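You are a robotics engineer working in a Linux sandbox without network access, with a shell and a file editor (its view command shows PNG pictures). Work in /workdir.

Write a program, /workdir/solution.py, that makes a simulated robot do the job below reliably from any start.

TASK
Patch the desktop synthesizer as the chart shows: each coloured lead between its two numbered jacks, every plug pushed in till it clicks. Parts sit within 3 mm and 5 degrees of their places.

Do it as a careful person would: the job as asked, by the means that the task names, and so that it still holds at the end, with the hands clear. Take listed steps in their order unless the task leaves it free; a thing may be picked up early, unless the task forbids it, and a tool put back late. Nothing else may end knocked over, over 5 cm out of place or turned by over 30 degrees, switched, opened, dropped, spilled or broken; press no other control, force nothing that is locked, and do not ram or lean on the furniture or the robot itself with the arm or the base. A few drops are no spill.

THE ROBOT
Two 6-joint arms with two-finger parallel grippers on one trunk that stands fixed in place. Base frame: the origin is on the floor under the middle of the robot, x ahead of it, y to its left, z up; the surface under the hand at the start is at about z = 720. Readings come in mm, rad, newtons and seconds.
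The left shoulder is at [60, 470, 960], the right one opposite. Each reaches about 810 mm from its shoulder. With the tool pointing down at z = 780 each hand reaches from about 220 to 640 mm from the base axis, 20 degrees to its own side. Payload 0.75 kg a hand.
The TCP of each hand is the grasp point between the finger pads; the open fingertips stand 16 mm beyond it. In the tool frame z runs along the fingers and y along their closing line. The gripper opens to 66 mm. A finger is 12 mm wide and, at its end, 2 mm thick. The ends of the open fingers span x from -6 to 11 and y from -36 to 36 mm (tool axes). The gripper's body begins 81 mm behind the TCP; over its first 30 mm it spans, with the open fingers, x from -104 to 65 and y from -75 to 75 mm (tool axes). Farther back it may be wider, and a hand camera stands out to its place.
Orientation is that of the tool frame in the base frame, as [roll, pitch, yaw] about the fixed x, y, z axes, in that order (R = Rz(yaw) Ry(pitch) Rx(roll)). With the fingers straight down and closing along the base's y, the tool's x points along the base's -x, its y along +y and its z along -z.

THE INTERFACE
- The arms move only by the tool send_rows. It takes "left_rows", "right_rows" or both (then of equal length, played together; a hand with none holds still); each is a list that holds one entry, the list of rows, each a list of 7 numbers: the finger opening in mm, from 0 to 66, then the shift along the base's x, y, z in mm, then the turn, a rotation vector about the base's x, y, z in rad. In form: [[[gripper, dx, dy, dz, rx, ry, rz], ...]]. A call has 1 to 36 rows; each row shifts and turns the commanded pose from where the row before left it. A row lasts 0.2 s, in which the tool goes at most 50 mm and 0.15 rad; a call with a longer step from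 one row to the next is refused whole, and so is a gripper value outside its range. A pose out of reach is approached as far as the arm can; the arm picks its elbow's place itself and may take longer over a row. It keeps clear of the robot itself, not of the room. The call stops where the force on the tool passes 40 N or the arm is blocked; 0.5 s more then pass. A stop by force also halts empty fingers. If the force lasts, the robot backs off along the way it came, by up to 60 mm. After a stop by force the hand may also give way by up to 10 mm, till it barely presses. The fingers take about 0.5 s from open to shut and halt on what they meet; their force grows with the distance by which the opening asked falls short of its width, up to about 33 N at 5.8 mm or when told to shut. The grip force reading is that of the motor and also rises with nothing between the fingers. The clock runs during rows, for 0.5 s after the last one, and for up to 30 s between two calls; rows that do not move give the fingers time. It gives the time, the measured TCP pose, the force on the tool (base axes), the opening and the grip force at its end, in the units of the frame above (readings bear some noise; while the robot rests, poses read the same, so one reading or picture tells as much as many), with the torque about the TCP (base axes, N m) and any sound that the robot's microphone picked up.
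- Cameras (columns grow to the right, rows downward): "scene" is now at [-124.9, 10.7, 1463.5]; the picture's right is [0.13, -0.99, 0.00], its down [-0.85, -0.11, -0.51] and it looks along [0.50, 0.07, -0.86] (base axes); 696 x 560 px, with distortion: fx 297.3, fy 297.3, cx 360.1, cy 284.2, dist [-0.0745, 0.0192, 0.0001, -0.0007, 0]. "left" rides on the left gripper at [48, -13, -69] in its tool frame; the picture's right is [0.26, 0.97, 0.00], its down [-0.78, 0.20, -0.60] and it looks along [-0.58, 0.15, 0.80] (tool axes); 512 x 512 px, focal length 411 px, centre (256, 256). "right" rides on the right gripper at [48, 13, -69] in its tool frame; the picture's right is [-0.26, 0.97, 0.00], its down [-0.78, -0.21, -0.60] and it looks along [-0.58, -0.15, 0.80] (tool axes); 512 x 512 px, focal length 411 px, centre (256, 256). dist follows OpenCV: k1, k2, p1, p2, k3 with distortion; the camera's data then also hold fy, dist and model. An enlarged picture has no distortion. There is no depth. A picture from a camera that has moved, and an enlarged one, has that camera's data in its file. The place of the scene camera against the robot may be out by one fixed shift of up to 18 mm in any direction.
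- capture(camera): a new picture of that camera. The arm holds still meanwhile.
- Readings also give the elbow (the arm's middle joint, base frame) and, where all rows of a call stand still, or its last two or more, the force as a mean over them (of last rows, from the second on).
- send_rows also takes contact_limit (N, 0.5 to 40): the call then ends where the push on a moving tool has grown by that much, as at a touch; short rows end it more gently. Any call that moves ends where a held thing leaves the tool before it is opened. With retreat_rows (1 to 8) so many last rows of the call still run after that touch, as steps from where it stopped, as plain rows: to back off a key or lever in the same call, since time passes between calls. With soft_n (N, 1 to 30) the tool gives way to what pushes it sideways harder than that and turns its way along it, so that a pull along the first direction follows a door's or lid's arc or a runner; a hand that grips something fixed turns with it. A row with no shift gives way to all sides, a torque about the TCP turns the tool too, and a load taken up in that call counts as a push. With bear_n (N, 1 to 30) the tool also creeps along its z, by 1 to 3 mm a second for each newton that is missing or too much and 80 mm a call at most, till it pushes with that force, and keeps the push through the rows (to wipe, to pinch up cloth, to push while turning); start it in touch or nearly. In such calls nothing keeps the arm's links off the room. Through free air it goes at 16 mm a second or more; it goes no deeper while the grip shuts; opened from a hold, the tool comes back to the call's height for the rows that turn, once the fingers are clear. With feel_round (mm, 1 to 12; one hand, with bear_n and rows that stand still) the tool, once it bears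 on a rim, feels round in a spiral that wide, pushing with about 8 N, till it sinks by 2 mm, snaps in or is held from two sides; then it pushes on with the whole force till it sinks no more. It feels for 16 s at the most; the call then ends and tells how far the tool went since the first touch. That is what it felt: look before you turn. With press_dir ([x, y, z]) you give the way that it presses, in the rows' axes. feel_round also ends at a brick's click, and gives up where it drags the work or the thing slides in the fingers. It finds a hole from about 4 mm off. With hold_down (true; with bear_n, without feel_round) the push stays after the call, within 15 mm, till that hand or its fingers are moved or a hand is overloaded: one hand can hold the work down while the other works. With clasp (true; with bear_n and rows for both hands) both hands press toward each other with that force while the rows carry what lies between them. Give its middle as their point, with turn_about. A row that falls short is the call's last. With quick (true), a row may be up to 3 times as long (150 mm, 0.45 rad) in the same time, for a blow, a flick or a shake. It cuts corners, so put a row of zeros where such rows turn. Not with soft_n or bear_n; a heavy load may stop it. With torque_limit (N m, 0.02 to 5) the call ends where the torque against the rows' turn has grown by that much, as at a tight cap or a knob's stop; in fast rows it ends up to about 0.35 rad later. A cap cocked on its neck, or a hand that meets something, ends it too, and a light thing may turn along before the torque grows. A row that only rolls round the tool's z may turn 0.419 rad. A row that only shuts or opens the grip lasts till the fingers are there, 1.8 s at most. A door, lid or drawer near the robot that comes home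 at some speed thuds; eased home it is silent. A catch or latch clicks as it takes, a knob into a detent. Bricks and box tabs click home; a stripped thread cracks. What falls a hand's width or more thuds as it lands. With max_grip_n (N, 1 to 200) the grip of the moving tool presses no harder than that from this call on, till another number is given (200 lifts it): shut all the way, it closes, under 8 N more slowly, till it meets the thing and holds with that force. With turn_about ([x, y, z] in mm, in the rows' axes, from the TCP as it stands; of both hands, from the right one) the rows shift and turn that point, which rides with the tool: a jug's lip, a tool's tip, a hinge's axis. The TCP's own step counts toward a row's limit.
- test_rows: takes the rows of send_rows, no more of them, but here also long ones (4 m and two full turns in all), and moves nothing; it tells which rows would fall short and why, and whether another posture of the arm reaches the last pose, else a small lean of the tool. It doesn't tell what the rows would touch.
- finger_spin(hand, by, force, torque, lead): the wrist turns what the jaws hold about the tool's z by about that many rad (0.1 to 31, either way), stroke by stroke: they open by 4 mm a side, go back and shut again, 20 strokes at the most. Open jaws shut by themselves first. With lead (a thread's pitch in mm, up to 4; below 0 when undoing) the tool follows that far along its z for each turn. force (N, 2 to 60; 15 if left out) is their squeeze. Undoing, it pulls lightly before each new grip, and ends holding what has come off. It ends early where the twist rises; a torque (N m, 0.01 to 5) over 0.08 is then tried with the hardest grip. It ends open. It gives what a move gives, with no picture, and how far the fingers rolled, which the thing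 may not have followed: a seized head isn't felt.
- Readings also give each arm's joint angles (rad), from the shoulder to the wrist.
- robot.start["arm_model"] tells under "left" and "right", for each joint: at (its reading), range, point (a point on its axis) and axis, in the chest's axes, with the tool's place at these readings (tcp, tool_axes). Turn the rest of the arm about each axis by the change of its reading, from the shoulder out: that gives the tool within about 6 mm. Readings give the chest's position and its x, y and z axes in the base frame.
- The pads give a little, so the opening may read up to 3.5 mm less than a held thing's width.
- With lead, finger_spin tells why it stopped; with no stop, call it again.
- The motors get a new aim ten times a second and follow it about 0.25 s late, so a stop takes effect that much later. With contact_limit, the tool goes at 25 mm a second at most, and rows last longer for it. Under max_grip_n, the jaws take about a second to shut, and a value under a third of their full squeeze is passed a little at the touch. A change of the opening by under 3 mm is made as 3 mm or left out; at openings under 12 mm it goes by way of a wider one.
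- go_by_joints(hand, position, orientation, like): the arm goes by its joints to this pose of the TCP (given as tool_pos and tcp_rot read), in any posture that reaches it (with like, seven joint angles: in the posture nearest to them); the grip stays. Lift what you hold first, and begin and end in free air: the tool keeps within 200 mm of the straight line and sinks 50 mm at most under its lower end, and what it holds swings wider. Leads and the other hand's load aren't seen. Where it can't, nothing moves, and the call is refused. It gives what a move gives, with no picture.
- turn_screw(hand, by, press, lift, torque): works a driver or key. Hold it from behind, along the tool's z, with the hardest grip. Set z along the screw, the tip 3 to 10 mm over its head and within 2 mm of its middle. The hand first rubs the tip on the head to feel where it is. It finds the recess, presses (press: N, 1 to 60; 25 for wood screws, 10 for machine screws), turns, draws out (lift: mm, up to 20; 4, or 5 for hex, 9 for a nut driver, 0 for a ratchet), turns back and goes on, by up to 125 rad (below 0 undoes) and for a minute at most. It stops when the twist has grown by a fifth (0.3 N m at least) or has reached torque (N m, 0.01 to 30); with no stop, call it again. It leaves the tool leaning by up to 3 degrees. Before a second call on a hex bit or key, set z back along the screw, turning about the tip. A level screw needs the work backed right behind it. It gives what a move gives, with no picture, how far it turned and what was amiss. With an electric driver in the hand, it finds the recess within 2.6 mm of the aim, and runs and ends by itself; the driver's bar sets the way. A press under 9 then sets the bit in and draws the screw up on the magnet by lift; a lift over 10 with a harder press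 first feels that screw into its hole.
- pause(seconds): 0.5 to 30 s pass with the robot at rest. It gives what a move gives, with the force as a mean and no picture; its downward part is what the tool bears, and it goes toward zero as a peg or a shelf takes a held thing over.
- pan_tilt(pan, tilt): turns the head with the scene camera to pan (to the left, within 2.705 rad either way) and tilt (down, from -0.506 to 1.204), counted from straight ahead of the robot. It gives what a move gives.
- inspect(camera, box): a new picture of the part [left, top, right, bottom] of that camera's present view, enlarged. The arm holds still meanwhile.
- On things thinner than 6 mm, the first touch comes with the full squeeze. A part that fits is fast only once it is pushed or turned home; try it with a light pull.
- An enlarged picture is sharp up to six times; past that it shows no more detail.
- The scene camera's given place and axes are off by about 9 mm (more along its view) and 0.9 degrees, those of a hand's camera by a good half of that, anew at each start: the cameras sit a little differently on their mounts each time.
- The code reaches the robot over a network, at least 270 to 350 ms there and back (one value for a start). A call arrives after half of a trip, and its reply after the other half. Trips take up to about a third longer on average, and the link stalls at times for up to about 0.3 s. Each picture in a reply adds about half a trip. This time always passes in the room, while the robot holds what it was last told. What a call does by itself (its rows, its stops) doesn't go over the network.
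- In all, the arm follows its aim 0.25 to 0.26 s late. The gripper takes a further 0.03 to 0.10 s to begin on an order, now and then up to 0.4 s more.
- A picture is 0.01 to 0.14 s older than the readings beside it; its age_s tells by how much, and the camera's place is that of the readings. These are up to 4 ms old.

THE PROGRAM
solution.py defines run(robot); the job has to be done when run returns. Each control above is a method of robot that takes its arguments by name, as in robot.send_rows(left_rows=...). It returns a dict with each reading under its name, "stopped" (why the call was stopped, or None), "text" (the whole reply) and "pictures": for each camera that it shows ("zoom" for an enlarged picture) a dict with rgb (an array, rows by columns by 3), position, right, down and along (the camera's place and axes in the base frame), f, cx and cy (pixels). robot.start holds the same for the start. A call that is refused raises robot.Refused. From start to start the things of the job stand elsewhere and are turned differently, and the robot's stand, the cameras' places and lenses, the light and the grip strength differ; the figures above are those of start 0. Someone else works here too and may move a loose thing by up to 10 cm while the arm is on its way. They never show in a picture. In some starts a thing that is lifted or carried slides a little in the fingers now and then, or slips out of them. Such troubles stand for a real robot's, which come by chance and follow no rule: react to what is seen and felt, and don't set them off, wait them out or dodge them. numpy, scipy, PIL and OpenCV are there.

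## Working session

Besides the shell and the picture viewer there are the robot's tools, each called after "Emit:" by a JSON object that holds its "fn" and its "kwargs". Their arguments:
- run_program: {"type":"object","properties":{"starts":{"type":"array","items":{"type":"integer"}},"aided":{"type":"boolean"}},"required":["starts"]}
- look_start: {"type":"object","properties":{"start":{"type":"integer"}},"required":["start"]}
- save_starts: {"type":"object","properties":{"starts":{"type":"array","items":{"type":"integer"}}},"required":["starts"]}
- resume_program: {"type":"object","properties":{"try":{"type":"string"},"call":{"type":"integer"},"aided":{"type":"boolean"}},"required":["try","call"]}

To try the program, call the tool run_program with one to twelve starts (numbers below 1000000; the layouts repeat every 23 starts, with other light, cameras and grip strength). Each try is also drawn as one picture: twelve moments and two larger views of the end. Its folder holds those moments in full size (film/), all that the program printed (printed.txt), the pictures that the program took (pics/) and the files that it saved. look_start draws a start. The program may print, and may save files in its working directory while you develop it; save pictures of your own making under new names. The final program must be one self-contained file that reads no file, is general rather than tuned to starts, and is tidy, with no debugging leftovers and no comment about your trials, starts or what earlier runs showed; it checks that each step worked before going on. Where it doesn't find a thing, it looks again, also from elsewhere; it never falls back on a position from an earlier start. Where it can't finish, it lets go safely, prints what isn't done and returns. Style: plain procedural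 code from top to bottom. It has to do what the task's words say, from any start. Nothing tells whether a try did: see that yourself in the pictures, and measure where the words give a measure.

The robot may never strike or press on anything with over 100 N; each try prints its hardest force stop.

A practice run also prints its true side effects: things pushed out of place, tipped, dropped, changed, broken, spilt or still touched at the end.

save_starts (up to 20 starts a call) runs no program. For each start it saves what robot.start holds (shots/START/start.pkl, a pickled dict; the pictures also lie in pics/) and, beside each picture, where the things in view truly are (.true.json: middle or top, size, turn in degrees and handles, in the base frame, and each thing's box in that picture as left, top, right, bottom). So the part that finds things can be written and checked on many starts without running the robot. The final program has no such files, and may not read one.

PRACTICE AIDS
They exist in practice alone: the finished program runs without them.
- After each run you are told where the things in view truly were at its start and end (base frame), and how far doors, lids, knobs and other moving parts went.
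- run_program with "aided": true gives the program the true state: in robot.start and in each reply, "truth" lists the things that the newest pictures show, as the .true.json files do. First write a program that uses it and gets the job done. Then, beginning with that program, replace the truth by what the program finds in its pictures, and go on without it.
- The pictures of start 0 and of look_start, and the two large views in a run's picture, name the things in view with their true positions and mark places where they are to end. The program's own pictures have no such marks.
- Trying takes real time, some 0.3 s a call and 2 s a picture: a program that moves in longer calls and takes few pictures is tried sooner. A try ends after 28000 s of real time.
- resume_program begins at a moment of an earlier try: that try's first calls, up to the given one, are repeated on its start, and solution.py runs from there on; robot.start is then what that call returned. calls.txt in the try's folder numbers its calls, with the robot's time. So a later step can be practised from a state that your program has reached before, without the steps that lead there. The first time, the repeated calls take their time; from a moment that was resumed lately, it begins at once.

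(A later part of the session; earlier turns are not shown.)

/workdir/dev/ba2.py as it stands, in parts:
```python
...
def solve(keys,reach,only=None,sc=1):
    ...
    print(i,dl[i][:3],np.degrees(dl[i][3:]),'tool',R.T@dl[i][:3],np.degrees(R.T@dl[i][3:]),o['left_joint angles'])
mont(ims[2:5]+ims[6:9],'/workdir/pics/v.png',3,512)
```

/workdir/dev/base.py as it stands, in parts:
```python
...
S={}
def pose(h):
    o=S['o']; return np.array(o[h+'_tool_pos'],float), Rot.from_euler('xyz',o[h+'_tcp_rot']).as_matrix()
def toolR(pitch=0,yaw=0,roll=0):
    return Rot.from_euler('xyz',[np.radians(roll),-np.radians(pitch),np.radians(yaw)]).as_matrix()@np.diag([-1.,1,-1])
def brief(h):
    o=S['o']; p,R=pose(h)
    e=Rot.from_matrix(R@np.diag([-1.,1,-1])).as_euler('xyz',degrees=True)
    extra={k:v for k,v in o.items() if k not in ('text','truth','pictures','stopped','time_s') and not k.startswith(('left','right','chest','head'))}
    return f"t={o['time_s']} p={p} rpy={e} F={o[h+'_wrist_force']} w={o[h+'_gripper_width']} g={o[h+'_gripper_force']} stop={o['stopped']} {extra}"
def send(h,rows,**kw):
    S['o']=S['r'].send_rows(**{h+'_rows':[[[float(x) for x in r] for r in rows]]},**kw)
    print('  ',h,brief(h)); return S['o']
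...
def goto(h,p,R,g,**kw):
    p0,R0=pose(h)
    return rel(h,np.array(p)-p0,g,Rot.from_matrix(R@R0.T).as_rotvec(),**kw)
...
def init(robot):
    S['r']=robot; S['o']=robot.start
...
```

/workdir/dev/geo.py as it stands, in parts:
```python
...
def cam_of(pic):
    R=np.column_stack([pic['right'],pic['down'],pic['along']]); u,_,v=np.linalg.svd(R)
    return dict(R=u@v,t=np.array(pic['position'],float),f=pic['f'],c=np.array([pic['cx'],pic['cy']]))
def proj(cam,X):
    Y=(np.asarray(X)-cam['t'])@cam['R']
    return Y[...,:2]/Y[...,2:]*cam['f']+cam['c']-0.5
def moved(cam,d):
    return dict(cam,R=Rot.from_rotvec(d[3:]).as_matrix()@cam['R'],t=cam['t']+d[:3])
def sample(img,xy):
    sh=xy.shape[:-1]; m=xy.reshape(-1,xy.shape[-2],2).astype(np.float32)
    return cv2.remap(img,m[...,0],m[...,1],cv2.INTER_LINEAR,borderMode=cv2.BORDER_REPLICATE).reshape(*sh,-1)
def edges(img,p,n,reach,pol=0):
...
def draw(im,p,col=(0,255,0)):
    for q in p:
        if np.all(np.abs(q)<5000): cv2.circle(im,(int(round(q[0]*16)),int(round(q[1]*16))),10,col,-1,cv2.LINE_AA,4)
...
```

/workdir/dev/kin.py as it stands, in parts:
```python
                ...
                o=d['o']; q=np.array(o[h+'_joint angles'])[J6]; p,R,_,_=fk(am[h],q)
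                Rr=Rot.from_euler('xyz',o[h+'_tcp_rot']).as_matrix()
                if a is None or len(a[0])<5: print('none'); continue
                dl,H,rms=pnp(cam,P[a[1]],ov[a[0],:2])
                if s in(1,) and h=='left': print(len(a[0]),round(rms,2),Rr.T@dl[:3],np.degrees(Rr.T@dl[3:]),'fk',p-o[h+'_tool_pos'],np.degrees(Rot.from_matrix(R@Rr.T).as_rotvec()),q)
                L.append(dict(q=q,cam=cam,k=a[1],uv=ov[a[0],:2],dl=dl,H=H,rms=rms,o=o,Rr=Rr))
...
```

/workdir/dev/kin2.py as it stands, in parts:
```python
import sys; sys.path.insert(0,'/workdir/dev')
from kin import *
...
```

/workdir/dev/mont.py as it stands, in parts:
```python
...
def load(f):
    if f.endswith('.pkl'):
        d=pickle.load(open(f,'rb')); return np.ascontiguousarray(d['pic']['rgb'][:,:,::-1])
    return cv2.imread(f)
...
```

```bash
cd /workdir; cat >> dev/geo.py <<'E'
def outline(cam,pieces,step=4):
    """samples (piece, i, j, w) on hull edges, with points and outward normals"""
    hulls=[];rows=[]
    for k,V in enumerate(pieces):
        p=proj(cam,V); idx=cv2.convexHull(p.astype(np.float32),clockwise=False,returnPoints=False)[:,0]
        a=p[idx]; b=np.roll(a,-1,0); L=np.linalg.norm(b-a,axis=1); cum=np.r_[0,np.cumsum(L)]
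        s=np.arange(step/2,cum[-1],step); e=np.searchsorted(cum,s)-1; w=(s-cum[e])/L[e]
        n=np.c_[(b-a)[:,1],-(b-a)[:,0]]/np.maximum(L,1e-9)[:,None]
        hulls.append((a,n)); rows.append((idx[e],np.roll(idx,-1)[e],w,a[e]+w[:,None]*(b-a)[e],n[e]))
    return hulls,rows
def inside(h,p,m=0):
    return (((p[:,None]-h[0][None])*h[1][None]).sum(2)<m).all(1)
E
cat > dev/fing.py <<'E'
import sys; sys.path.insert(0,'/workdir/dev')
from geo import *; from mont import mont
FG=dict(a=6.,b=18.,t0=2.,t1=16.,x0=0.,z=16.,y0=0.,ao=6.,bo=18.)
def finger(g,w,sg):
    V=[]
    for z,a,ao,t in((g['z'],g['a'],g['ao'],g['t0']),(-14,g['b'],g['bo'],g['t1'])):
        V+=[[g['x0']+s*a,sg*(w/2+g['y0']),z] for s in(1,-1)]+[[g['x0']+s*ao,sg*(w/2+g['y0']+t),z] for s in(1,-1)]
    return np.array(V)
D=[]
for s in(0,1,3,7):
    for h in('left','right'):
        V=[]
        for w in(66,44,24):
            d=pickle.load(open(f'/workdir/runs/008_start{s}/f_{h}_{w}.pkl','rb')); o=d['o']; c=cam_of(d['pic']); R=Rot.from_euler('xyz',o[h+'_tcp_rot']).as_matrix()
            c=dict(c,t=R.T@(c['t']-o[h+'_tool_pos']),R=R.T@c['R'])
            V.append((c,o[h+'_gripper_width'],cv2.GaussianBlur(d['pic']['rgb'].astype(np.float32),(0,0),0.7),d['pic']['rgb']))
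        D.append(V)
def samples(c,w,g):
    P=[finger(g,w,1),finger(g,w,-1)]; hulls,rows=outline(c,P,5); out=[]
    for k,(i,j,u,p,n) in enumerate(rows):
        z=P[k][i,2]*(1-u)+P[k][j,2]*u; m=(z>-10)&(p>6).all(1)&(p<505).all(1)
        out.append((np.full(m.sum(),k),i[m],j[m],u[m],p[m],n[m]))
    return [np.concatenate(x) for x in zip(*out)]
def pts(g,w,k,i,j,u):
    P=np.array([finger(g,w,1),finger(g,w,-1)]); return P[k,i]*(1-u[:,None])+P[k,j]*u[:,None]
dl=np.zeros((len(D),6))
for n_,V in enumerate(D):
    c,w,img,_=V[1]; k,i,j,u,p,n=samples(c,w,FG); P=pts(FG,w,k,i,j,u); m=P[:,2]>2; P=P[m]; n=n[m]
    lg=np.log(cv2.GaussianBlur(img.max(2),(0,0),3)+20)[...,None]
    g=np.mgrid[-12:12.1:1,-12:12.1:1,-12:12.1:1].reshape(3,-1).T
    q=proj(c,P[None]-g[:,None]); sc=(sample(lg,q+6*n)-sample(lg,q-6*n)).mean((1,2)); dl[n_,:3]=g[sc.argmax()]
print(dl[:,:3])
keys=['a','b','t0','t1','ao','bo','y0']
for reach,fs in((10,3),(6,2),(3,1),(2,.5),(2,.4)):
    M=[]
    for n_,V in enumerate(D):
        for c,w,img,_ in V:
            k,i,j,u,p,n=samples(moved(c,dl[n_]),w,FG); s,st=edges(img,p,n,reach,-1); m=st>6
            M.append((n_,c,w,k[m],i[m],j[m],u[m],(p+s[:,None]*n)[m],n[m]))
    def res(x):
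        g=dict(FG,**dict(zip(keys,x[48:]))); d=x[:48].reshape(8,6)
        return np.concatenate([((proj(moved(c,d[n_]),pts(g,w,k,i,j,u))-q)*n).sum(1) for n_,c,w,k,i,j,u,q,n in M]+[(d/np.r_[5,5,5,.008,.008,.008]).ravel()*fs,(x[48:]-[FG[k] for k in keys])*0.1])
    o=least_squares(res,np.r_[dl.ravel(),[FG[k] for k in keys]],loss='cauchy',f_scale=fs,x_scale='jac',max_nfev=8)
    dl=o.x[:48].reshape(8,6); FG.update(zip(keys,np.round(o.x[48:],2).tolist())); print(np.median(abs(o.fun)),FG)
print(np.c_[dl[:,:3],np.degrees(dl[:,3:])])
ims=[]
for n_ in(0,3,5,6):
    for c,w,img,rgb in D[n_][1:]:
        im=np.ascontiguousarray((255*(rgb[:,:,::-1]/255)**0.7).astype(np.uint8)); draw(im,samples(moved(c,dl[n_]),w,FG)[4]); ims.append(im[90:400])
cv2.imwrite('/workdir/pics/v.png',np.vstack([np.hstack(ims[:3]),np.hstack(ims[3:6])]))
E
export OMP_NUM_THREADS=1; time python3 dev/fing.py
```

```text
[[-5. -2.  6.]
 [-9.  3.  6.]
 [-2.  5.  3.]
 [-4. -3.  6.]
 [ 1. -2. -4.]
 [ 0.  0. 12.]
 [ 3. -6.  4.]
 [-8. -1. 12.]]
0.9122069449442947 {'a': 4.71, 'b': 7.23, 't0': 0.06, 't1': 12.42, 'x0': 0.0, 'z': 16.0, 'y0': 0.78, 'ao': 4.08, 'bo': 8.34}
0.6816138692545983 {'a': 5.54, 'b': 8.62, 't0': 0.06, 't1': 15.09, 'x0': 0.0, 'z': 16.0, 'y0': 0.31, 'ao': 4.08, 'bo': 10.19}
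0.4864454474674659 {'a': 5.4, 'b': 9.47, 't0': 0.06, 't1': 11.41, 'x0': 0.0, 'z': 16.0, 'y0': 0.46, 'ao': 4.08, 'bo': 12.32}
0.4314622568164689 {'a': 5.35, 'b': 9.44, 't0': 0.06, 't1': 11.89, 'x0': 0.0, 'z': 16.0, 'y0': 0.52, 'ao': 4.08, 'bo': 12.02}
0.37918413137692486 {'a': 5.37, 'b': 9.62, 't0': 0.06, 't1': 11.91, 'x0': 0.0, 'z': 16.0, 'y0': 0.58, 'ao': 4.08, 'bo': 11.87}
[[ -4.32  -1.88   1.36   0.25  -0.16   0.44]
 [ -8.33   0.73   1.24  -1.29  -0.47  -0.28]
 [ -2.53   5.19  -2.78   0.74   0.04   0.02]
 [ -4.57  -3.72   1.73  -0.57   0.08  -0.37]
 [  0.11  -0.09 -10.16   1.43   0.28   0.15]
 [ -0.67  -1.46   6.1   -1.25   0.39  -0.31]
 [  2.14  -3.96  -2.58   1.56   0.62   0.43]
 [ -5.82  -2.51  -3.62  -1.11   0.16  -0.42]]
real	0m3.107s
user	0m2.685s
sys	0m0.316s
```

View /workdir/pics/v.png

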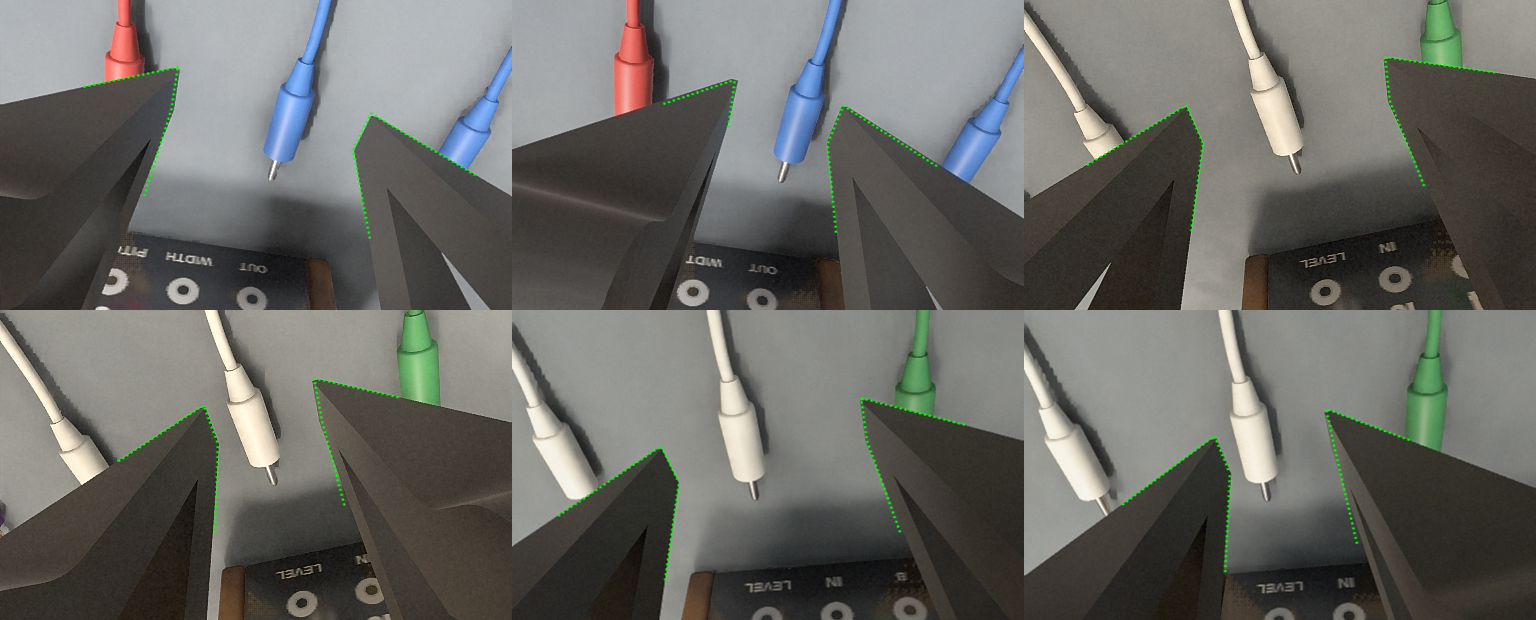

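```bash
cd /workdir; python3 - <<'E'
s=open('dev/fing.py').read()
a=s.index('FG=');b=s.index('D=[]')
s=s[:a]+'''FG=dict(ar=5.5,af=5.5,aor=5.5,aof=5.,br=15.,bf=12.,bor=15.,bof=10.,t0=1.2,t1=11.,y0=0.,y1=0.,zo=16.)
def finger(g,w,sg):
    y=w/2+g['y0']; y1=y+g['y1']
    return np.array([[g['ar'],y,16],[-g['af'],y,16],[g['aor'],y+g['t0'],g['zo']],[-g['aof'],y+g['t0'],g['zo']],[g['br'],y1,-14],[-g['bf'],y1,-14],[g['bor'],y+g['t1'],-14],[-g['bof'],y+g['t1'],-14]])*[1,sg,1]
'''+s[b:]
s=s.replace("keys=['a','b','t0','t1','ao','bo','y0']","keys=['ar','af','br','bf','bor','t1','y0','y1']\ndl[:,:3]=[[-4.3,-1.9,1.4],[-8.3,.7,1.2],[-2.5,5.2,-2.8],[-4.6,-3.7,1.7],[.1,-.1,-10],[-.7,-1.5,6],[2.1,-4,-2.6],[-5.8,-2.5,-3.6]]")
s=s.replace("[g['aor'],y","[g['ar'],y").replace("((10,3),(6,2),(3,1),(2,.5),(2,.4))","((14,4),(10,3),(6,2),(4,1),(3,.5),(2,.4),(2,.3))")
s=s.replace("for reach,fs in","for reach,fs in").replace("    M=[]\n","    M=[]\n    if reach==4: keys+=['t0','zo']\n")
a=s.index('for n_,V in enumerate(D):\n    c,w,img,_=V[1]');b=s.index("keys=['ar'")
s=s[:a]+s[b:]
open('dev/fing2.py','w').write(s)
E
export OMP_NUM_THREADS=1; time python3 dev/fing2.py | tail -10
```

```text
0.2831925213271438 {'ar': 6.28, 'af': 2.49, 'aor': 5.5, 'aof': 5.0, 'br': 73.62, 'bf': 13.0, 'bor': 12.2, 'bof': 10.0, 't0': 0.8, 't1': 14.0, 'y0': -0.18, 'y1': 2.96, 'zo': 10.21}
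0.24416320226927107 {'ar': 5.82, 'af': 2.78, 'aor': 5.5, 'aof': 5.0, 'br': 73.56, 'bf': 13.39, 'bor': 12.2, 'bof': 10.0, 't0': 0.69, 't1': 14.0, 'y0': -0.18, 'y1': 2.99, 'zo': 10.14}
[[-2.34 -4.02  4.27 -0.85 -0.87 -0.34]
 [-6.67  2.    4.01 -0.19 -0.59 -0.41]
 [-0.34  4.98 -0.14  0.33 -0.58  0.3 ]
 [-3.   -2.53  4.33  0.13 -0.12 -0.12]
 [ 1.32 -3.19 -6.98 -0.04  0.16 -0.58]
 [ 0.7  -1.28  8.51 -0.89  0.44 -0.56]
 [ 2.8  -5.38 -0.8   0.72  1.13  0.24]
 [-4.48 -0.32 -0.98  0.03  0.    0.1 ]]
real	0m3.217s
user	0m3.006s
sys	0m0.141s
```

View /workdir/pics/v.png

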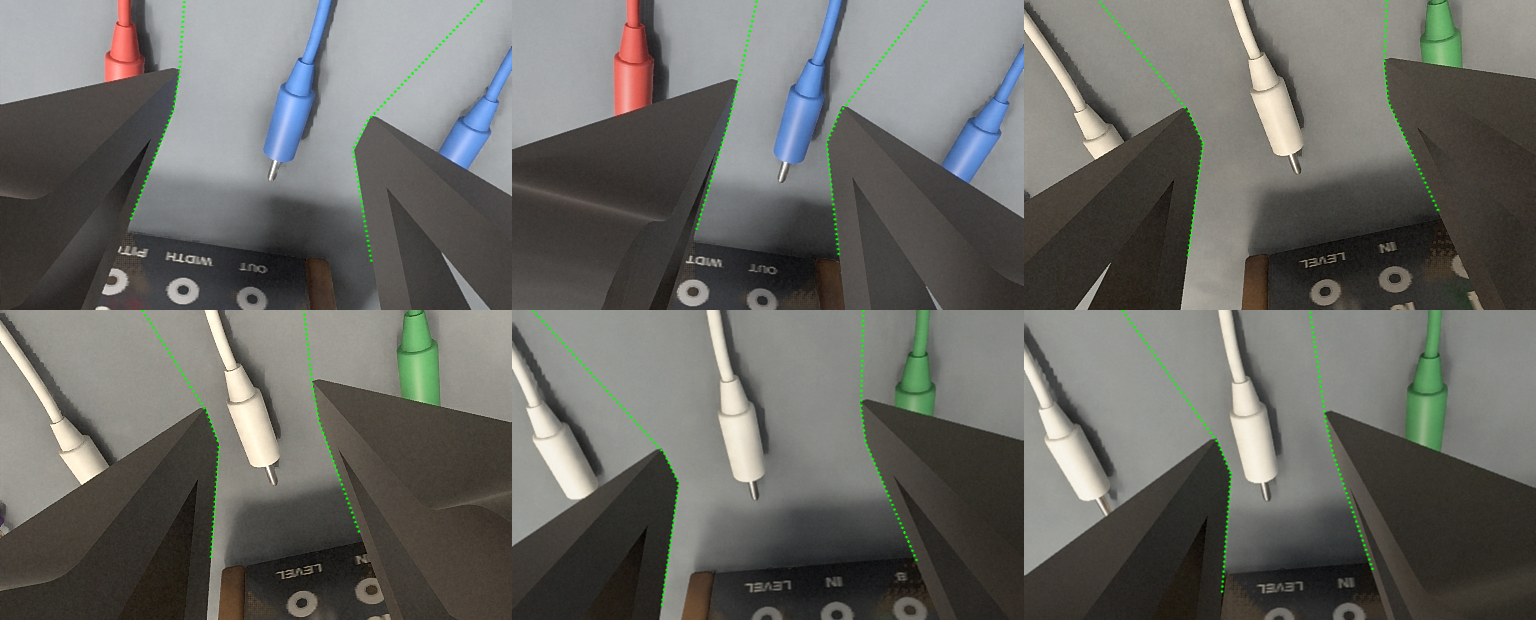

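```bash
cd /workdir; python3 - <<'E'
s=open('dev/fing.py').read()
a=s.index('D=[]');b=s.index('def samples')
t='''import sys; sys.path.insert(0,'/workdir/dev')
from geo import *; from mont import mont
'''+s[a:b].replace("(66,44,24)","(66,44)")+'''
V0=np.array([[11,11,-8],[5.4,1,16],[5.4,0,16],[-5.4,0,16],[-9,0,-8.]]); V0=np.array([V0,V0]); V=V0.copy()
seg=np.r_[[0]*20,[1]*1,[2]*8,[3]*16]; u=np.r_[np.linspace(.05,.96,20),.5,np.linspace(.12,.88,8),np.linspace(.06,.95,16)][:,None]
def pts(V,w):
    W=(V+[0,w/2,0])*np.array([[1,1,1],[1,-1,1]])[:,None]
    return (W[:,seg]*(1-u)+W[:,seg+1]*u).reshape(-1,3),(W[:,seg+1]-W[:,seg]).reshape(-1,3)
def samples(c,w,V):
    P,T=pts(V,w); p=proj(c,P); t=proj(c,P+.001*T)-p; n=np.c_[t[:,1],-t[:,0]]; n/=np.linalg.norm(n,axis=1)[:,None]
    return p,n*np.repeat([-1,1],len(seg))[:,None]
dl=np.zeros((8,6)); dl[:,:3]=[[-4.3,-1.9,1.4],[-8.3,.7,1.2],[-2.5,5.2,-2.8],[-4.6,-3.7,1.7],[.1,-.1,-10],[-.7,-1.5,6],[2.1,-4,-2.6],[-5.8,-2.5,-3.6]]
sv=np.full((2,5,3),2.); sv[:,[0,4],2]=0.01; sv[:,2:4,2]=0.01
for reach,fs in((14,4),(10,3),(6,2),(3,1),(2,.5),(2,.3)):
    M=[]
    for n_,W in enumerate(D):
        for c,w,img,_ in W:
            p,n=samples(moved(c,dl[n_]),w,V); s,st=edges(img,p,n,reach,0); m=(st>6)&(p>6).all(1)&(p<505).all(1)
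            M.append((n_,c,w,m,(p+s[:,None]*n)[m],n[m]))
    def res(x):
        d=x[:48].reshape(8,6); v=x[48:].reshape(2,5,3)
        return np.concatenate([((proj(moved(c,d[n_]),pts(v,w)[0][m])-q)*n).sum(1) for n_,c,w,m,q,n in M]+[(d/np.r_[5,5,5,.008,.008,.008]).ravel()*fs,((v-V0)/sv).ravel()*fs])
    o=least_squares(res,np.r_[dl.ravel(),V.ravel()],loss='soft_l1',f_scale=fs,x_scale='jac',max_nfev=15)
    dl=o.x[:48].reshape(8,6); V=o.x[48:].reshape(2,5,3); print(np.median(abs(o.fun)))
print(V); print(np.c_[dl[:,:3],np.degrees(dl[:,3:])])
ims=[]
for n_ in(0,3,5):
    for c,w,img,rgb in D[n_]:
        im=np.ascontiguousarray((255*(rgb[:,:,::-1]/255)**0.7).astype(np.uint8)); draw(im,samples(moved(c,dl[n_]),w,V)[0]); ims.append(im[110:350])
cv2.imwrite('/workdir/pics/v.png',np.vstack([np.hstack(ims[0::2]),np.hstack(ims[1::2])]))
'''
open('dev/fing3.py','w').write(t)
E
export OMP_NUM_THREADS=1; time python3 dev/fing3.py
```

```text
0.39445956484387246
0.30182848167606124
0.29162266079798743
0.26250388443290984
0.2333787405976329
0.22548884150945586
[[[ 11.12  12.38  -8.  ]
  [  5.89   1.55  17.49]
  [  6.29  -0.03  16.  ]
  [ -3.41  -0.13  16.  ]
  [-12.39   2.45  -8.  ]]

 [[ 10.9   12.65  -8.  ]
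  [  6.25   1.34  16.31]
  [  6.47  -0.33  16.  ]
  [ -3.45  -0.39  16.  ]
  [-12.52   2.15  -8.  ]]]
[[-4.13 -4.3   4.21 -1.2  -0.14 -0.29]
 [-8.67  4.39  4.28  0.72 -0.18  0.56]
 [-2.48  5.52 -0.73  0.69  0.29  0.15]
 [-4.37 -1.95  4.22  0.34  0.2   0.01]
 [ 0.18 -3.01 -7.09 -0.01  0.35 -0.62]
 [-0.26  0.08  8.97 -0.42  0.29  0.02]
 [ 2.22 -8.16  1.14 -0.67  0.39 -0.77]
 [-6.07  0.54 -1.04  0.43  0.55  0.22]]
real	0m2.558s
user	0m2.471s
sys	0m0.067s
```

View /workdir/pics/v.png

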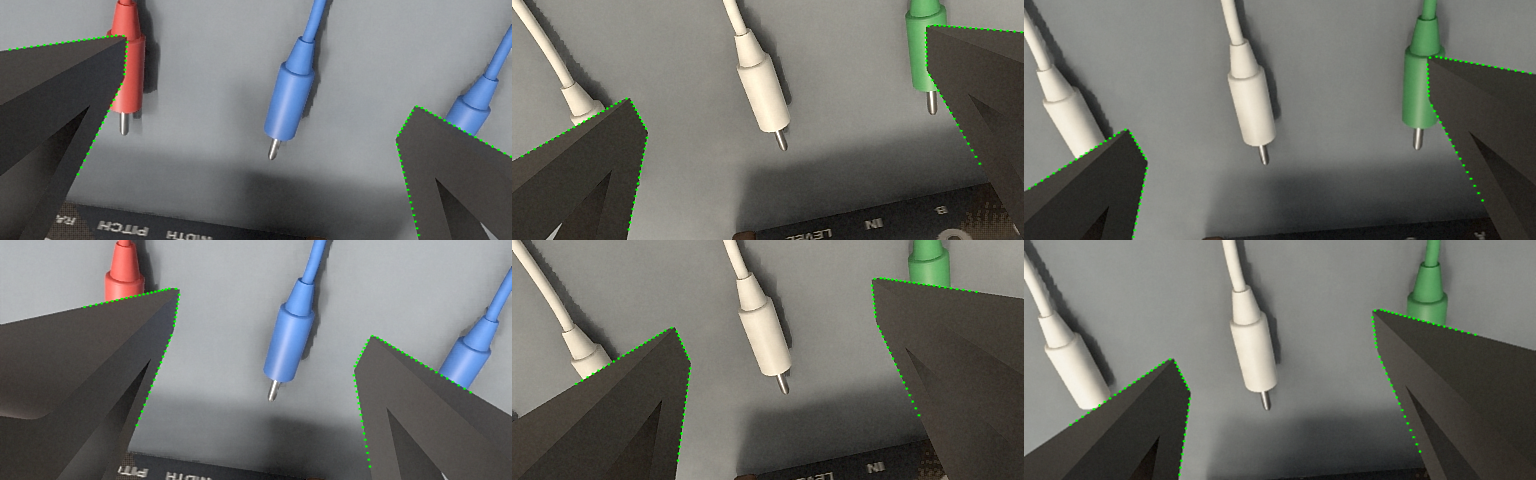

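```bash
cd /workdir; cat > dev/e5.py <<'E'
import cv2
J6=[0,1,3,4,5,6]
def turn(v): return cv2.Rodrigues(np.asarray(v,float))[0]
def fk(m,q):
    R=np.eye(3); t=np.array([0,0,960.]); P=[];A=[]
    for j,k in enumerate(J6):
        p=np.array(m['point'][k]); a=np.array(m['axis'][k]); a=a/np.linalg.norm(a)
        P.append(R@p+t); A.append(R@a); r=turn(a*(q[j]-m['at'][k])); t=t+R@(p-r@p); R=R@r
    u,_,v=np.linalg.svd(np.array(m['tool_axes']).T); p=R@np.array(m['tcp'])+t; A=np.array(A)
    return p,R@u@v,np.vstack([np.cross(A,p-np.array(P)).T,A.T])
def ik(m,p,R,q):
    for i in range(8):
        p0,R0,J=fk(m,q); q=q+np.linalg.solve(J,np.r_[p-p0,Rot.from_matrix(R@R0.T).as_rotvec()])
    return q
def run(robot):
    init(robot); LOG={}
    for h,sg in(('left',1),('right',-1)):
        m=robot.start['arm_model'][h]; rd=lambda:ik(m,*pose(h),np.array(S['o'][h+'_joint angles'])[J6])
        cp,cR=pose(h) if h=='left' else (np.array(robot.start[h+'_tool_pos']),Rot.from_euler('xyz',robot.start[h+'_tcp_rot']).as_matrix())
        L=[]
        def to(p,R,n,still=1):
            nonlocal cp,cR
            d=(p-cp)/n; rv=Rot.from_matrix(R@cR.T).as_rotvec()/n
            send(h,[[66,*d,*rv]]*n+[[66,0,0,0,0,0,0]]*still); cp,cR=p,R
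        for P in ([400,sg*230,860],[490,sg*60,860]):
            to(np.array(P,float),toolR(20),16); q0=ik(m,cp,cR,rd())
            for a in (0.02,0.04,0.03,0.02,0.01,0,-.01,-0.02,-.04,-.03,-.02,-.01,0,.01,.02):
                qc=q0+a*np.array([1,-1,1,1,1,1]); p,R,J=fk(m,qc); to(p,R,3,2)
                L.append((qc,rd(),J.T@np.r_[S['o'][h+'_wrist_force'],np.array(S['o'][h+'_ft_torque'])*1000]/1000))
        to(np.array([300.,sg*380,1000]),toolR(),16)
        LOG[h]=L
    pickle.dump(LOG,open('log.pkl','wb'))
E
cat dev/base.py dev/e5.py | sed 's/^    print(.  .,h,brief(h)); return/    return/' > solution.py
```

```text
(no output)
```

Emit:
{"fn": "run_program", "kwargs": {"starts": [1,8]}}

```text
start 1: the program ran to its end; ended at 136 s after 66 calls; force stops 0; side effects: none; picture: runs/009_start1/film.png
truly, at the start (base frame, mm): yellow synth plug middle [454.0, 422.0, 754.0], turned -90.0 degrees; yellow synth plug middle [454.0, 358.0, 754.0], turned -90.0 degrees; red synth plug middle [454.0, 182.0, 754.0], turned -90.0 degrees; red synth plug middle [454.0, 118.0, 754.0], turned -90.0 degrees; blue synth plug middle [454.0, 302.0, 754.0], turned -90.0 degrees; blue synth plug middle [454.0, 238.0, 754.0], turned -90.0 degrees; green synth plug middle [454.0, -58.0, 754.0], turned -90.0 degrees; green synth plug middle [454.0, -122.0, 754.0], turned -90.0 degrees; orange synth plug middle [454.0, 62.0, 754.0], turned -90.0 degrees; orange synth plug middle [454.0, -2.0, 754.0], turned -90.0 degrees; purple synth plug middle [454.0, -298.0, 754.0], turned -90.0 degrees; purple synth plug middle [454.0, -362.0, 754.0], turned -90.0 degrees; white synth plug middle [454.0, -178.0, 754.0], turned -90.0 degrees; white synth plug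 middle [454.0, -242.0, 754.0], turned -90.0 degrees; green synth lead middle [370.0, -90.0, 751.0]; blue synth lead middle [369.0, 270.0, 751.0]
truly, at the end (base frame, mm): yellow synth plug middle [454.0, 422.0, 754.0], turned -90.0 degrees; yellow synth plug middle [454.0, 358.0, 754.0], turned -90.0 degrees; red synth plug middle [454.0, 182.0, 754.0], turned -90.0 degrees; red synth plug middle [454.0, 118.0, 754.0], turned -90.0 degrees; blue synth plug middle [454.0, 302.0, 754.0], turned -90.0 degrees; blue synth plug middle [454.0, 238.0, 754.0], turned -90.0 degrees; green synth plug middle [454.0, -58.0, 754.0], turned -90.0 degrees; green synth plug middle [454.0, -122.0, 754.0], turned -90.0 degrees; orange synth plug middle [454.0, 62.0, 754.0], turned -90.0 degrees; orange synth plug middle [454.0, -2.0, 754.0], turned -90.0 degrees; purple synth plug middle [454.0, -298.0, 754.0], turned -90.0 degrees; purple synth plug middle [454.0, -362.0, 754.0], turned -90.0 degrees; white synth plug middle [454.0, -178.0, 754.0], turned -90.0 degrees; white synth plug middle [454.0, -242.0, 754.0], turned -90.0 degrees; yellow synth lead middle [369.0, 390.0, 751.0]; purple synth lead middle [369.0, -330.0, 751.0]

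start 8: the program ran to its end; ended at 137 s after 66 calls; force stops 0; side effects: none; picture: runs/009_start8/film.png
truly, at the start (base frame, mm): yellow synth plug middle [454.0, 422.0, 754.0], turned -90.0 degrees; yellow synth plug middle [454.0, 358.0, 754.0], turned -90.0 degrees; red synth plug middle [454.0, 182.0, 754.0], turned -90.0 degrees; red synth plug middle [454.0, 118.0, 754.0], turned -90.0 degrees; blue synth plug middle [454.0, 302.0, 754.0], turned -90.0 degrees; blue synth plug middle [454.0, 238.0, 754.0], turned -90.0 degrees; green synth plug middle [454.0, -58.0, 754.0], turned -90.0 degrees; green synth plug middle [454.0, -122.0, 754.0], turned -90.0 degrees; orange synth plug middle [454.0, 62.0, 754.0], turned -90.0 degrees; orange synth plug middle [454.0, -2.0, 754.0], turned -90.0 degrees; purple synth plug middle [454.0, -298.0, 754.0], turned -90.0 degrees; purple synth plug middle [454.0, -362.0, 754.0], turned -90.0 degrees; white synth plug middle [454.0, -178.0, 754.0], turned -90.0 degrees; white synth plug middle [454.0, -242.0, 754.0], turned -90.0 degrees; green synth lead middle [370.0, -90.0, 751.0]; white synth lead middle [370.0, -210.0, 751.0]
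truly, at the end (base frame, mm): yellow synth plug middle [454.0, 422.0, 754.0], turned -90.0 degrees; yellow synth plug middle [454.0, 358.0, 754.0], turned -90.0 degrees; red synth plug middle [454.0, 182.0, 754.0], turned -90.0 degrees; red synth plug middle [454.0, 118.0, 754.0], turned -90.0 degrees; blue synth plug middle [454.0, 302.0, 754.0], turned -90.0 degrees; blue synth plug middle [454.0, 238.0, 754.0], turned -90.0 degrees; green synth plug middle [454.0, -58.0, 754.0], turned -90.0 degrees; green synth plug middle [454.0, -122.0, 754.0], turned -90.0 degrees; orange synth plug middle [454.0, 62.0, 754.0], turned -90.0 degrees; orange synth plug middle [454.0, -2.0, 754.0], turned -90.0 degrees; purple synth plug middle [454.0, -298.0, 754.0], turned -90.0 degrees; purple synth plug middle [454.0, -362.0, 754.0], turned -90.0 degrees; white synth plug middle [454.0, -178.0, 754.0], turned -90.0 degrees; white synth plug middle [454.0, -242.0, 754.0], turned -90.0 degrees; yellow synth lead middle [369.0, 390.0, 751.0]; purple synth lead middle [369.0, -330.0, 751.0]
```

```bash
cd /workdir; python3 - <<'E'
import pickle,numpy as np
np.set_printoptions(precision=1,suppress=True,linewidth=200)
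for s in (1,8):
    LOG=pickle.load(open(f'runs/009_start{s}/log.pkl','rb'))
    for h,L in LOG.items():
        for k in (0,15):
            l=L[k:k+15]; off=np.array([a-b for a,b,c in l])*1000; tau=np.array([c for a,b,c in l])
            sg=np.array([1,-1,1,1,1,1])
            up=off[1]; dn=off[8]
            kp=[np.polyfit(off[:,j]/1000,tau[:,j],1) for j in range(6)]
            print(s,h,k,'half',(up-dn)/2*sg,'bias',(up+dn)/2,'kp',np.array([-x[0] for x in kp]),'tau0',np.round([x[1] for x in kp],1))
            if s==1 and h=='left' and k==0:
                for a,b,c in l: print('    ',(a-L[k+5][0])*1000,(a-b)*1000)
E
```

```text
1 left 0 half [-0.9  8.   4.3 11.5  3.7 -7.1] bias [ -1.3   2.  -13.9   5.9   7.6  -1.9] kp [-60.   26.8 362.1  26.1 298.5  -0.7] tau0 [ 0.1  0.7 -4.3  0.1  1.8 -0. ]
     [ 20. -20.  20.  20.  20.  20.] [-2.3 -8.3 -8.2 14.3  8.7 -6.3]
     [ 40. -40.  40.  40.  40.  40.] [-2.2 -6.  -9.6 17.4 11.4 -8.9]
     [ 30. -30.  30.  30.  30.  30.] [ -5.7   4.4 -17.7   9.1   0.5  -9.7]
     [ 20. -20.  20.  20.  20.  20.] [ -0.   14.3 -21.9  -1.    2.2  -0.7]
     [ 10. -10.  10.  10.  10.  10.] [  0.7  14.7 -19.7  -6.    6.3   2.7]
     [0. 0. 0. 0. 0. 0.] [ -2.5  13.6 -19.2   3.6   0.5  -0.3]
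     [-10.  10. -10. -10. -10. -10.] [ -2.3  15.1 -22.6  -0.3   4.1  -4.1]
     [-20.  20. -20. -20. -20. -20.] [ -3.1  10.5 -15.5   1.6  -3.7  -6.1]
     [-40.  40. -40. -40. -40. -40.] [ -0.4  10.  -18.1  -5.6   3.9   5.2]
     [-30.  30. -30. -30. -30. -30.] [ 1.4 -0.3 -9.3  5.3 15.1 -3.7]
     [-20.  20. -20. -20. -20. -20.] [ -0.4  -9.1  -6.8  10.3   7.5 -10.3]
     [-10.  10. -10. -10. -10. -10.] [  0.5 -13.7  -3.3  10.1   8.1  -0.8]
     [0. 0. 0. 0. 0. 0.] [  5.5 -14.1   0.3  -0.4  10.2  10.4]
     [ 10. -10.  10.  10.  10.  10.] [  3.3 -11.1  -4.2   0.9  11.9   4.1]
     [ 20. -20.  20.  20.  20.  20.] [  3.1 -12.1  -6.6   6.4  14.   -7.9]
1 left 15 half [-0.1 15.5  5.9  6.2  4.6 -0.9] bias [ -3.9 -10.4 -19.4   8.1  13.3  -6.6] kp [-226.6   -1.3  371.7   40.4  340.     6.6] tau0 [ 0.6  0.6 -8.5  0.3  5.3 -0. ]
1 right 0 half [-0.3  8.   5.4  8.6  6.5 -5.8] bias [  2.7  12.3 -16.  -10.1   4.6  13.1] kp [-67.5  18.1 401.5  36.2 315.3  -5.1] tau0 [-0.2  0.5 -6.4 -0.3  1.4 -0.1]
1 right 15 half [ 2.  17.4 14.4  1.6 -1.7  4. ] bias [ -0.6  -0.4 -31.2   3.3  21.9  -3. ] kp [-122.6    6.1  391.8   57.1  206.    12.9] tau0 [  0.1   0.6 -11.5   0.1   3.4   0. ]
8 left 0 half [-0.9 12.2  5.  10.9  7.4 -4.8] bias [  3.    6.4 -14.8  -5.9   7.5   4.9] kp [-25.1  45.6 350.9  26.1 328.4  -7.2] tau0 [-0.   0.7 -4.1 -0.1  1.6 -0. ]
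8 left 15 half [-1.9 12.6  1.8  9.3  1.9 -5.1] bias [ -1.1 -11.1 -17.6   0.7  13.1  -2.4] kp [-136.1   35.5  152.3   29.7  372.8    2.1] tau0 [ 0.4 -0.  -3.7  0.   4.7 -0. ]
8 right 0 half [4.2 9.4 5.7 5.  2.9 1. ] bias [ -0.3   9.8 -10.8 -10.3  -3.6  10.9] kp [-66.9  41.8 374.9  30.2 356.   -1.9] tau0 [ 0.1  0.9 -4.4 -0.2  0.2 -0. ]
8 right 15 half [ 1.  15.1 12.1  2.6 -1.7  6. ] bias [ -2.3  -7.1 -14.7   0.8   9.1  -0.8] kp [-193.   -12.6  220.2   41.9  285.1    9.9] tau0 [ 0.4  0.8 -4.3  0.1  3.3 -0. ]
```

```bash
cd /workdir; python3 - <<'E'
import pickle,numpy as np
np.set_printoptions(precision=2,suppress=True,linewidth=200)
LOG=pickle.load(open(f'runs/009_start1/log.pkl','rb'))
for a,b,c in LOG['left'][:15]: print(np.round((b-LOG['left'][5][0])*1000),np.round((a-b)*1000),c)
L=pickle.load(open('runs/006_start0/log.pkl','rb'))
import sys; sys.path.insert(0,'dev')
exec(open('dev/base.py').read()); exec(open('dev/e5.py').read())
m=pickle.load(open('shots/0/start.pkl','rb'))['arm_model']['left']
np.set_printoptions(precision=2,suppress=True,linewidth=200)
c=np.array([340,150,820.])+[0,0,0]
for d,o in L[:24]:
    c=c+d; q=np.array(o['left_joint angles'])[J6]; q=ik(m,np.array(o['left_tool_pos']),Rot.from_euler('xyz',o['left_tcp_rot']).as_matrix(),q); qc=ik(m,c,toolR(),q); J=fk(m,q)[2]
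    print(c,np.round((qc-q)*1000),J.T@np.r_[o['left_wrist_force'],np.array(o['left_ft_torque'])*1000]/1000,o['left_ft_torque'])
E
```

```text
[ 22. -12.  28.   6.  11.  26.] [-2. -8. -8. 14.  9. -6.] [ 0.66  1.41 -2.68 -0.17 -2.25 -0.09]
[ 42. -34.  50.  23.  29.  49.] [ -2.  -6. -10.  17.  11.  -9.] [ 0.11  0.86 -2.84 -0.41 -2.16 -0.12]
[ 36. -34.  48.  21.  30.  40.] [ -6.   4. -18.   9.   0. -10.] [-0.22  1.07  1.59  0.24  0.73  0.09]
[ 20. -34.  42.  21.  18.  21.] [ -0.  14. -22.  -1.   2.  -1.] [-0.18  1.19  3.6   0.24  1.92 -0.05]
[  9. -25.  30.  16.   4.   7.] [  1.  15. -20.  -6.   6.   3.] [-0.55 -0.04  3.1   0.25  1.94  0.06]
[  2. -14.  19.  -4.  -1.   0.] [ -2.  14. -19.   4.   1.  -0.] [-0.38  0.13  3.28  0.41  2.02  0.13]
[ -8.  -5.  13. -10. -14.  -6.] [ -2.  15. -23.  -0.   4.  -4.] [-0.11  0.43  3.2   0.44  1.91  0.08]
[-17.  10.  -5. -22. -16. -14.] [ -3.  10. -15.   2.  -4.  -6.] [-0.13  0.15  3.02  0.42  1.87  0.09]
[-40.  30. -22. -34. -44. -45.] [ -0.  10. -18.  -6.   4.   5.] [-0.5   0.34  3.26  0.33  2.03  0.08]
[-31.  30. -21. -35. -45. -26.] [ 1. -0. -9.  5. 15. -4.] [ 0.31 -0.17 -2.25 -0.26 -1.43 -0.08]
[-20.  29. -13. -30. -27. -10.] [ -0.  -9.  -7.  10.   7. -10.] [ 0.21  1.35 -1.1  -0.14 -1.28 -0.07]
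[-10.  24.  -7. -20. -18.  -9.] [  0. -14.  -3.  10.   8.  -1.] [ 0.57  1.19 -2.46 -0.23 -2.07 -0.11]
[ -5.  14.  -0.   0. -10. -10.] [  5. -14.   0.  -0.  10.  10.] [ 0.41  1.   -2.83 -0.29 -2.17 -0.07]
[ 7.  1. 14.  9. -2.  6.] [  3. -11.  -4.   1.  12.   4.] [ 0.43  0.98 -2.84 -0.25 -2.17 -0.08]
[17. -8. 27. 14.  6. 28.] [  3. -12.  -7.   6.  14.  -8.] [ 0.47  0.78 -3.08 -0.24 -2.28 -0.04]
[341.5 150.  820. ] [ -2. -18.   7.   6.  -9.   5.] [-0.39  0.56 -2.4  -0.01 -1.54  0.08] [0.22, 0.3, 0.08]
[343. 150. 820.] [ -5. -14.   2.   8.  -5.   1.] [ 0.03  1.13 -0.74  0.13 -0.76  0.05] [0.1, 0.2, 0.05]
[344.5 150.  820. ] [ -5. -12.  -2.   8.  -4.  -1.] [0.3  1.93 1.6  0.27 0.31 0.08] [-0.09, 0.04, 0.08]
[346. 150. 820.] [ -4. -10.  -5.   8.  -3.  -0.] [0.15 1.71 1.43 0.22 0.22 0.07] [-0.17, 0.0, 0.07]
[347.5 150.  820. ] [-3. -6. -8.  7.  1.  0.] [-0.02  1.87  2.66 -0.05  0.79 -0.03] [-0.27, -0.29, -0.03]
[349. 150. 820.] [-4. -4. -9.  8.  1.  0.] [ 0.05  1.44  2.63 -0.05  0.99 -0.03] [-0.19, -0.25, -0.03]
[350.5 150.  820. ] [-4. -1. -7.  9.  0. -3.] [ 0.3   1.54  3.24  0.05  1.34 -0.03] [-0.21, -0.27, -0.03]
[352. 150. 820.] [-3.  2. -8.  7.  2. -0.] [0.24 1.04 3.69 0.06 1.77 0.01] [-0.26, -0.33, 0.01]
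[350.5 150.  820. ] [-1. -1. -2.  7. -0.  2.] [ 0.57 -0.15  0.81  0.12  0.51 -0.05] [-0.05, -0.12, -0.05]
[349. 150. 820.] [ 2. -4.  3.  7. -3.  5.] [-0.27  0.09 -0.42 -0.18 -0.46 -0.06] [-0.14, -0.16, -0.06]
[347.5 150.  820. ] [ 3. -5.  6.  7. -5.  7.] [-0.31 -0.14 -1.56 -0.17 -1.07 -0.03] [-0.07, -0.09, -0.03]
[346. 150. 820.] [ 2. -9.  9.  9. -8.  5.] [-0.14 -0.71 -3.49 -0.11 -1.93 -0.  ] [0.17, 0.08, 0.0]
[344.5 150.  820. ] [  2. -11.   6.   7.  -9.   7.] [-0.14 -0.24 -3.36 -0.09 -1.9  -0.  ] [0.27, 0.2, 0.0]
[343. 150. 820.] [  1. -12.   8.   7.  -9.   5.] [-0.35 -0.6  -3.67 -0.18 -1.97 -0.03] [0.25, 0.21, -0.03]
[341.5 150.  820. ] [ -0. -15.   6.   8.  -6.   3.] [-0.67  0.31 -3.34 -0.29 -2.06 -0.01] [0.29, 0.22, -0.01]
[340. 150. 820.] [  1. -18.   6.   6.  -8.   6.] [ 0.3   0.17 -3.86  0.03 -2.35 -0.06] [0.28, 0.23, -0.06]
[338.5 150.  820. ] [  1. -18.   5.   8.  -5.   4.] [ 0.28  0.81 -3.54  0.15 -2.38  0.03] [0.24, 0.26, 0.03]
[337. 150. 820.] [  0. -19.   8.   8.  -7.   4.] [-0.21  0.32 -3.95 -0.13 -2.52 -0.04] [0.21, 0.19, -0.04]
[335.5 150.  820. ] [  2. -19.   6.   8.  -5.   6.] [-0.2   0.1  -3.98 -0.08 -2.41 -0.02] [0.24, 0.25, -0.02]
[334. 150. 820.] [  1. -17.   6.   8.  -7.   4.] [ 0.05  0.36 -3.81 -0.01 -2.37 -0.  ] [0.3, 0.22, 0.0]
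[335.5 150.  820. ] [ -2. -13.  -1.   8.  -4.   2.] [ 0.05  1.22 -0.32  0.04 -0.57  0.02] [0.1, 0.08, 0.02]
[337. 150. 820.] [ -5. -10.  -5.   8.  -3.  -1.] [ 0.28  1.54 -0.09  0.11 -0.54  0.01] [0.1, 0.08, 0.01]
[338.5 150.  820. ] [-6. -8. -8.  8. -2. -4.] [0.05 1.78 2.11 0.03 0.6  0.01] [-0.13, -0.13, 0.01]
[340. 150. 820.] [ -6.  -3. -11.   8.   2.  -3.] [0.26 1.94 2.64 0.14 0.77 0.02] [-0.27, -0.21, 0.02]
```

```bash
cd /workdir; python3 - <<'E'
s=open('dev/e5.py').read()
s=s[:s.index('def run(')]+'''
def run(robot):
    init(robot); LOG=[]
    h='left'; m=robot.start['arm_model'][h]; rd=lambda:ik(m,*pose(h),np.array(S['o'][h+'_joint angles'])[J6])
    goto('right',[330,-380,1050],toolR(),66)
    qc=rd(); rng=np.random.default_rng(0); b=np.zeros(6)
    def play(Q,still=1):
        nonlocal qc
        rows=[]; cp,cR,_=fk(m,qc)
        for q in Q:
            p,R,_=fk(m,q); rows.append([66,*(p-cp),*Rot.from_matrix(R@cR.T).as_rotvec()]); cp,cR=p,R
        q0=rd(); qc0=qc; send(h,rows+[[66,0,0,0,0,0,0]]*still); qc=Q[-1]; LOG.append((qc0,q0,qc,rd(),len(Q)))
    D=np.array([4,12,8,5,5,4])*1e-3
    for P in ([400,230,860],[490,60,860]):
        q1=ik(m,np.array(P,float),toolR(20),rd()); play([qc+(q1-qc)*w for w in np.linspace(0,1,17)[1:]])
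        for gain,n in ((1,3),(0.6,3),(1,6),(0,2)):
          for t in range(3):
            T=np.array(P)+rng.uniform(-12,12,3); qs=ik(m,T,toolR(20),rd()); errs=[]
            for it in range(5):
                q=rd(); e=qs-q; s=np.clip(e/0.0004,-1,1); off=qc-q
                if gain: 
                    mv=np.abs(e)>0.0004; new=np.where(mv,b+np.sign(e)*D*gain,off)
                else: new=off
                k=n+3*(it==0)
                play([q+new+e*w for w in np.sin(np.linspace(0,np.pi/2,k+1)[1:])])
                q2=rd(); off=qc-q2; moved=np.abs(q2-q)>0.0007
                b=np.where(moved,off-np.sign(q2-q)*D*gain,np.clip(b,off-D*gain,off+D*gain))
                errs.append(pose(h)[0]-T)
            print(gain,n,np.linalg.norm(errs,axis=1),errs[0],errs[-1])
    pickle.dump(LOG,open('log.pkl','wb'))
'''
open('dev/e6.py','w').write(s)
E
cat dev/base.py dev/e6.py | sed 's/^    print(.  .,h,brief(h)); return/    return/' > solution.py
```

```text
(no output)
```

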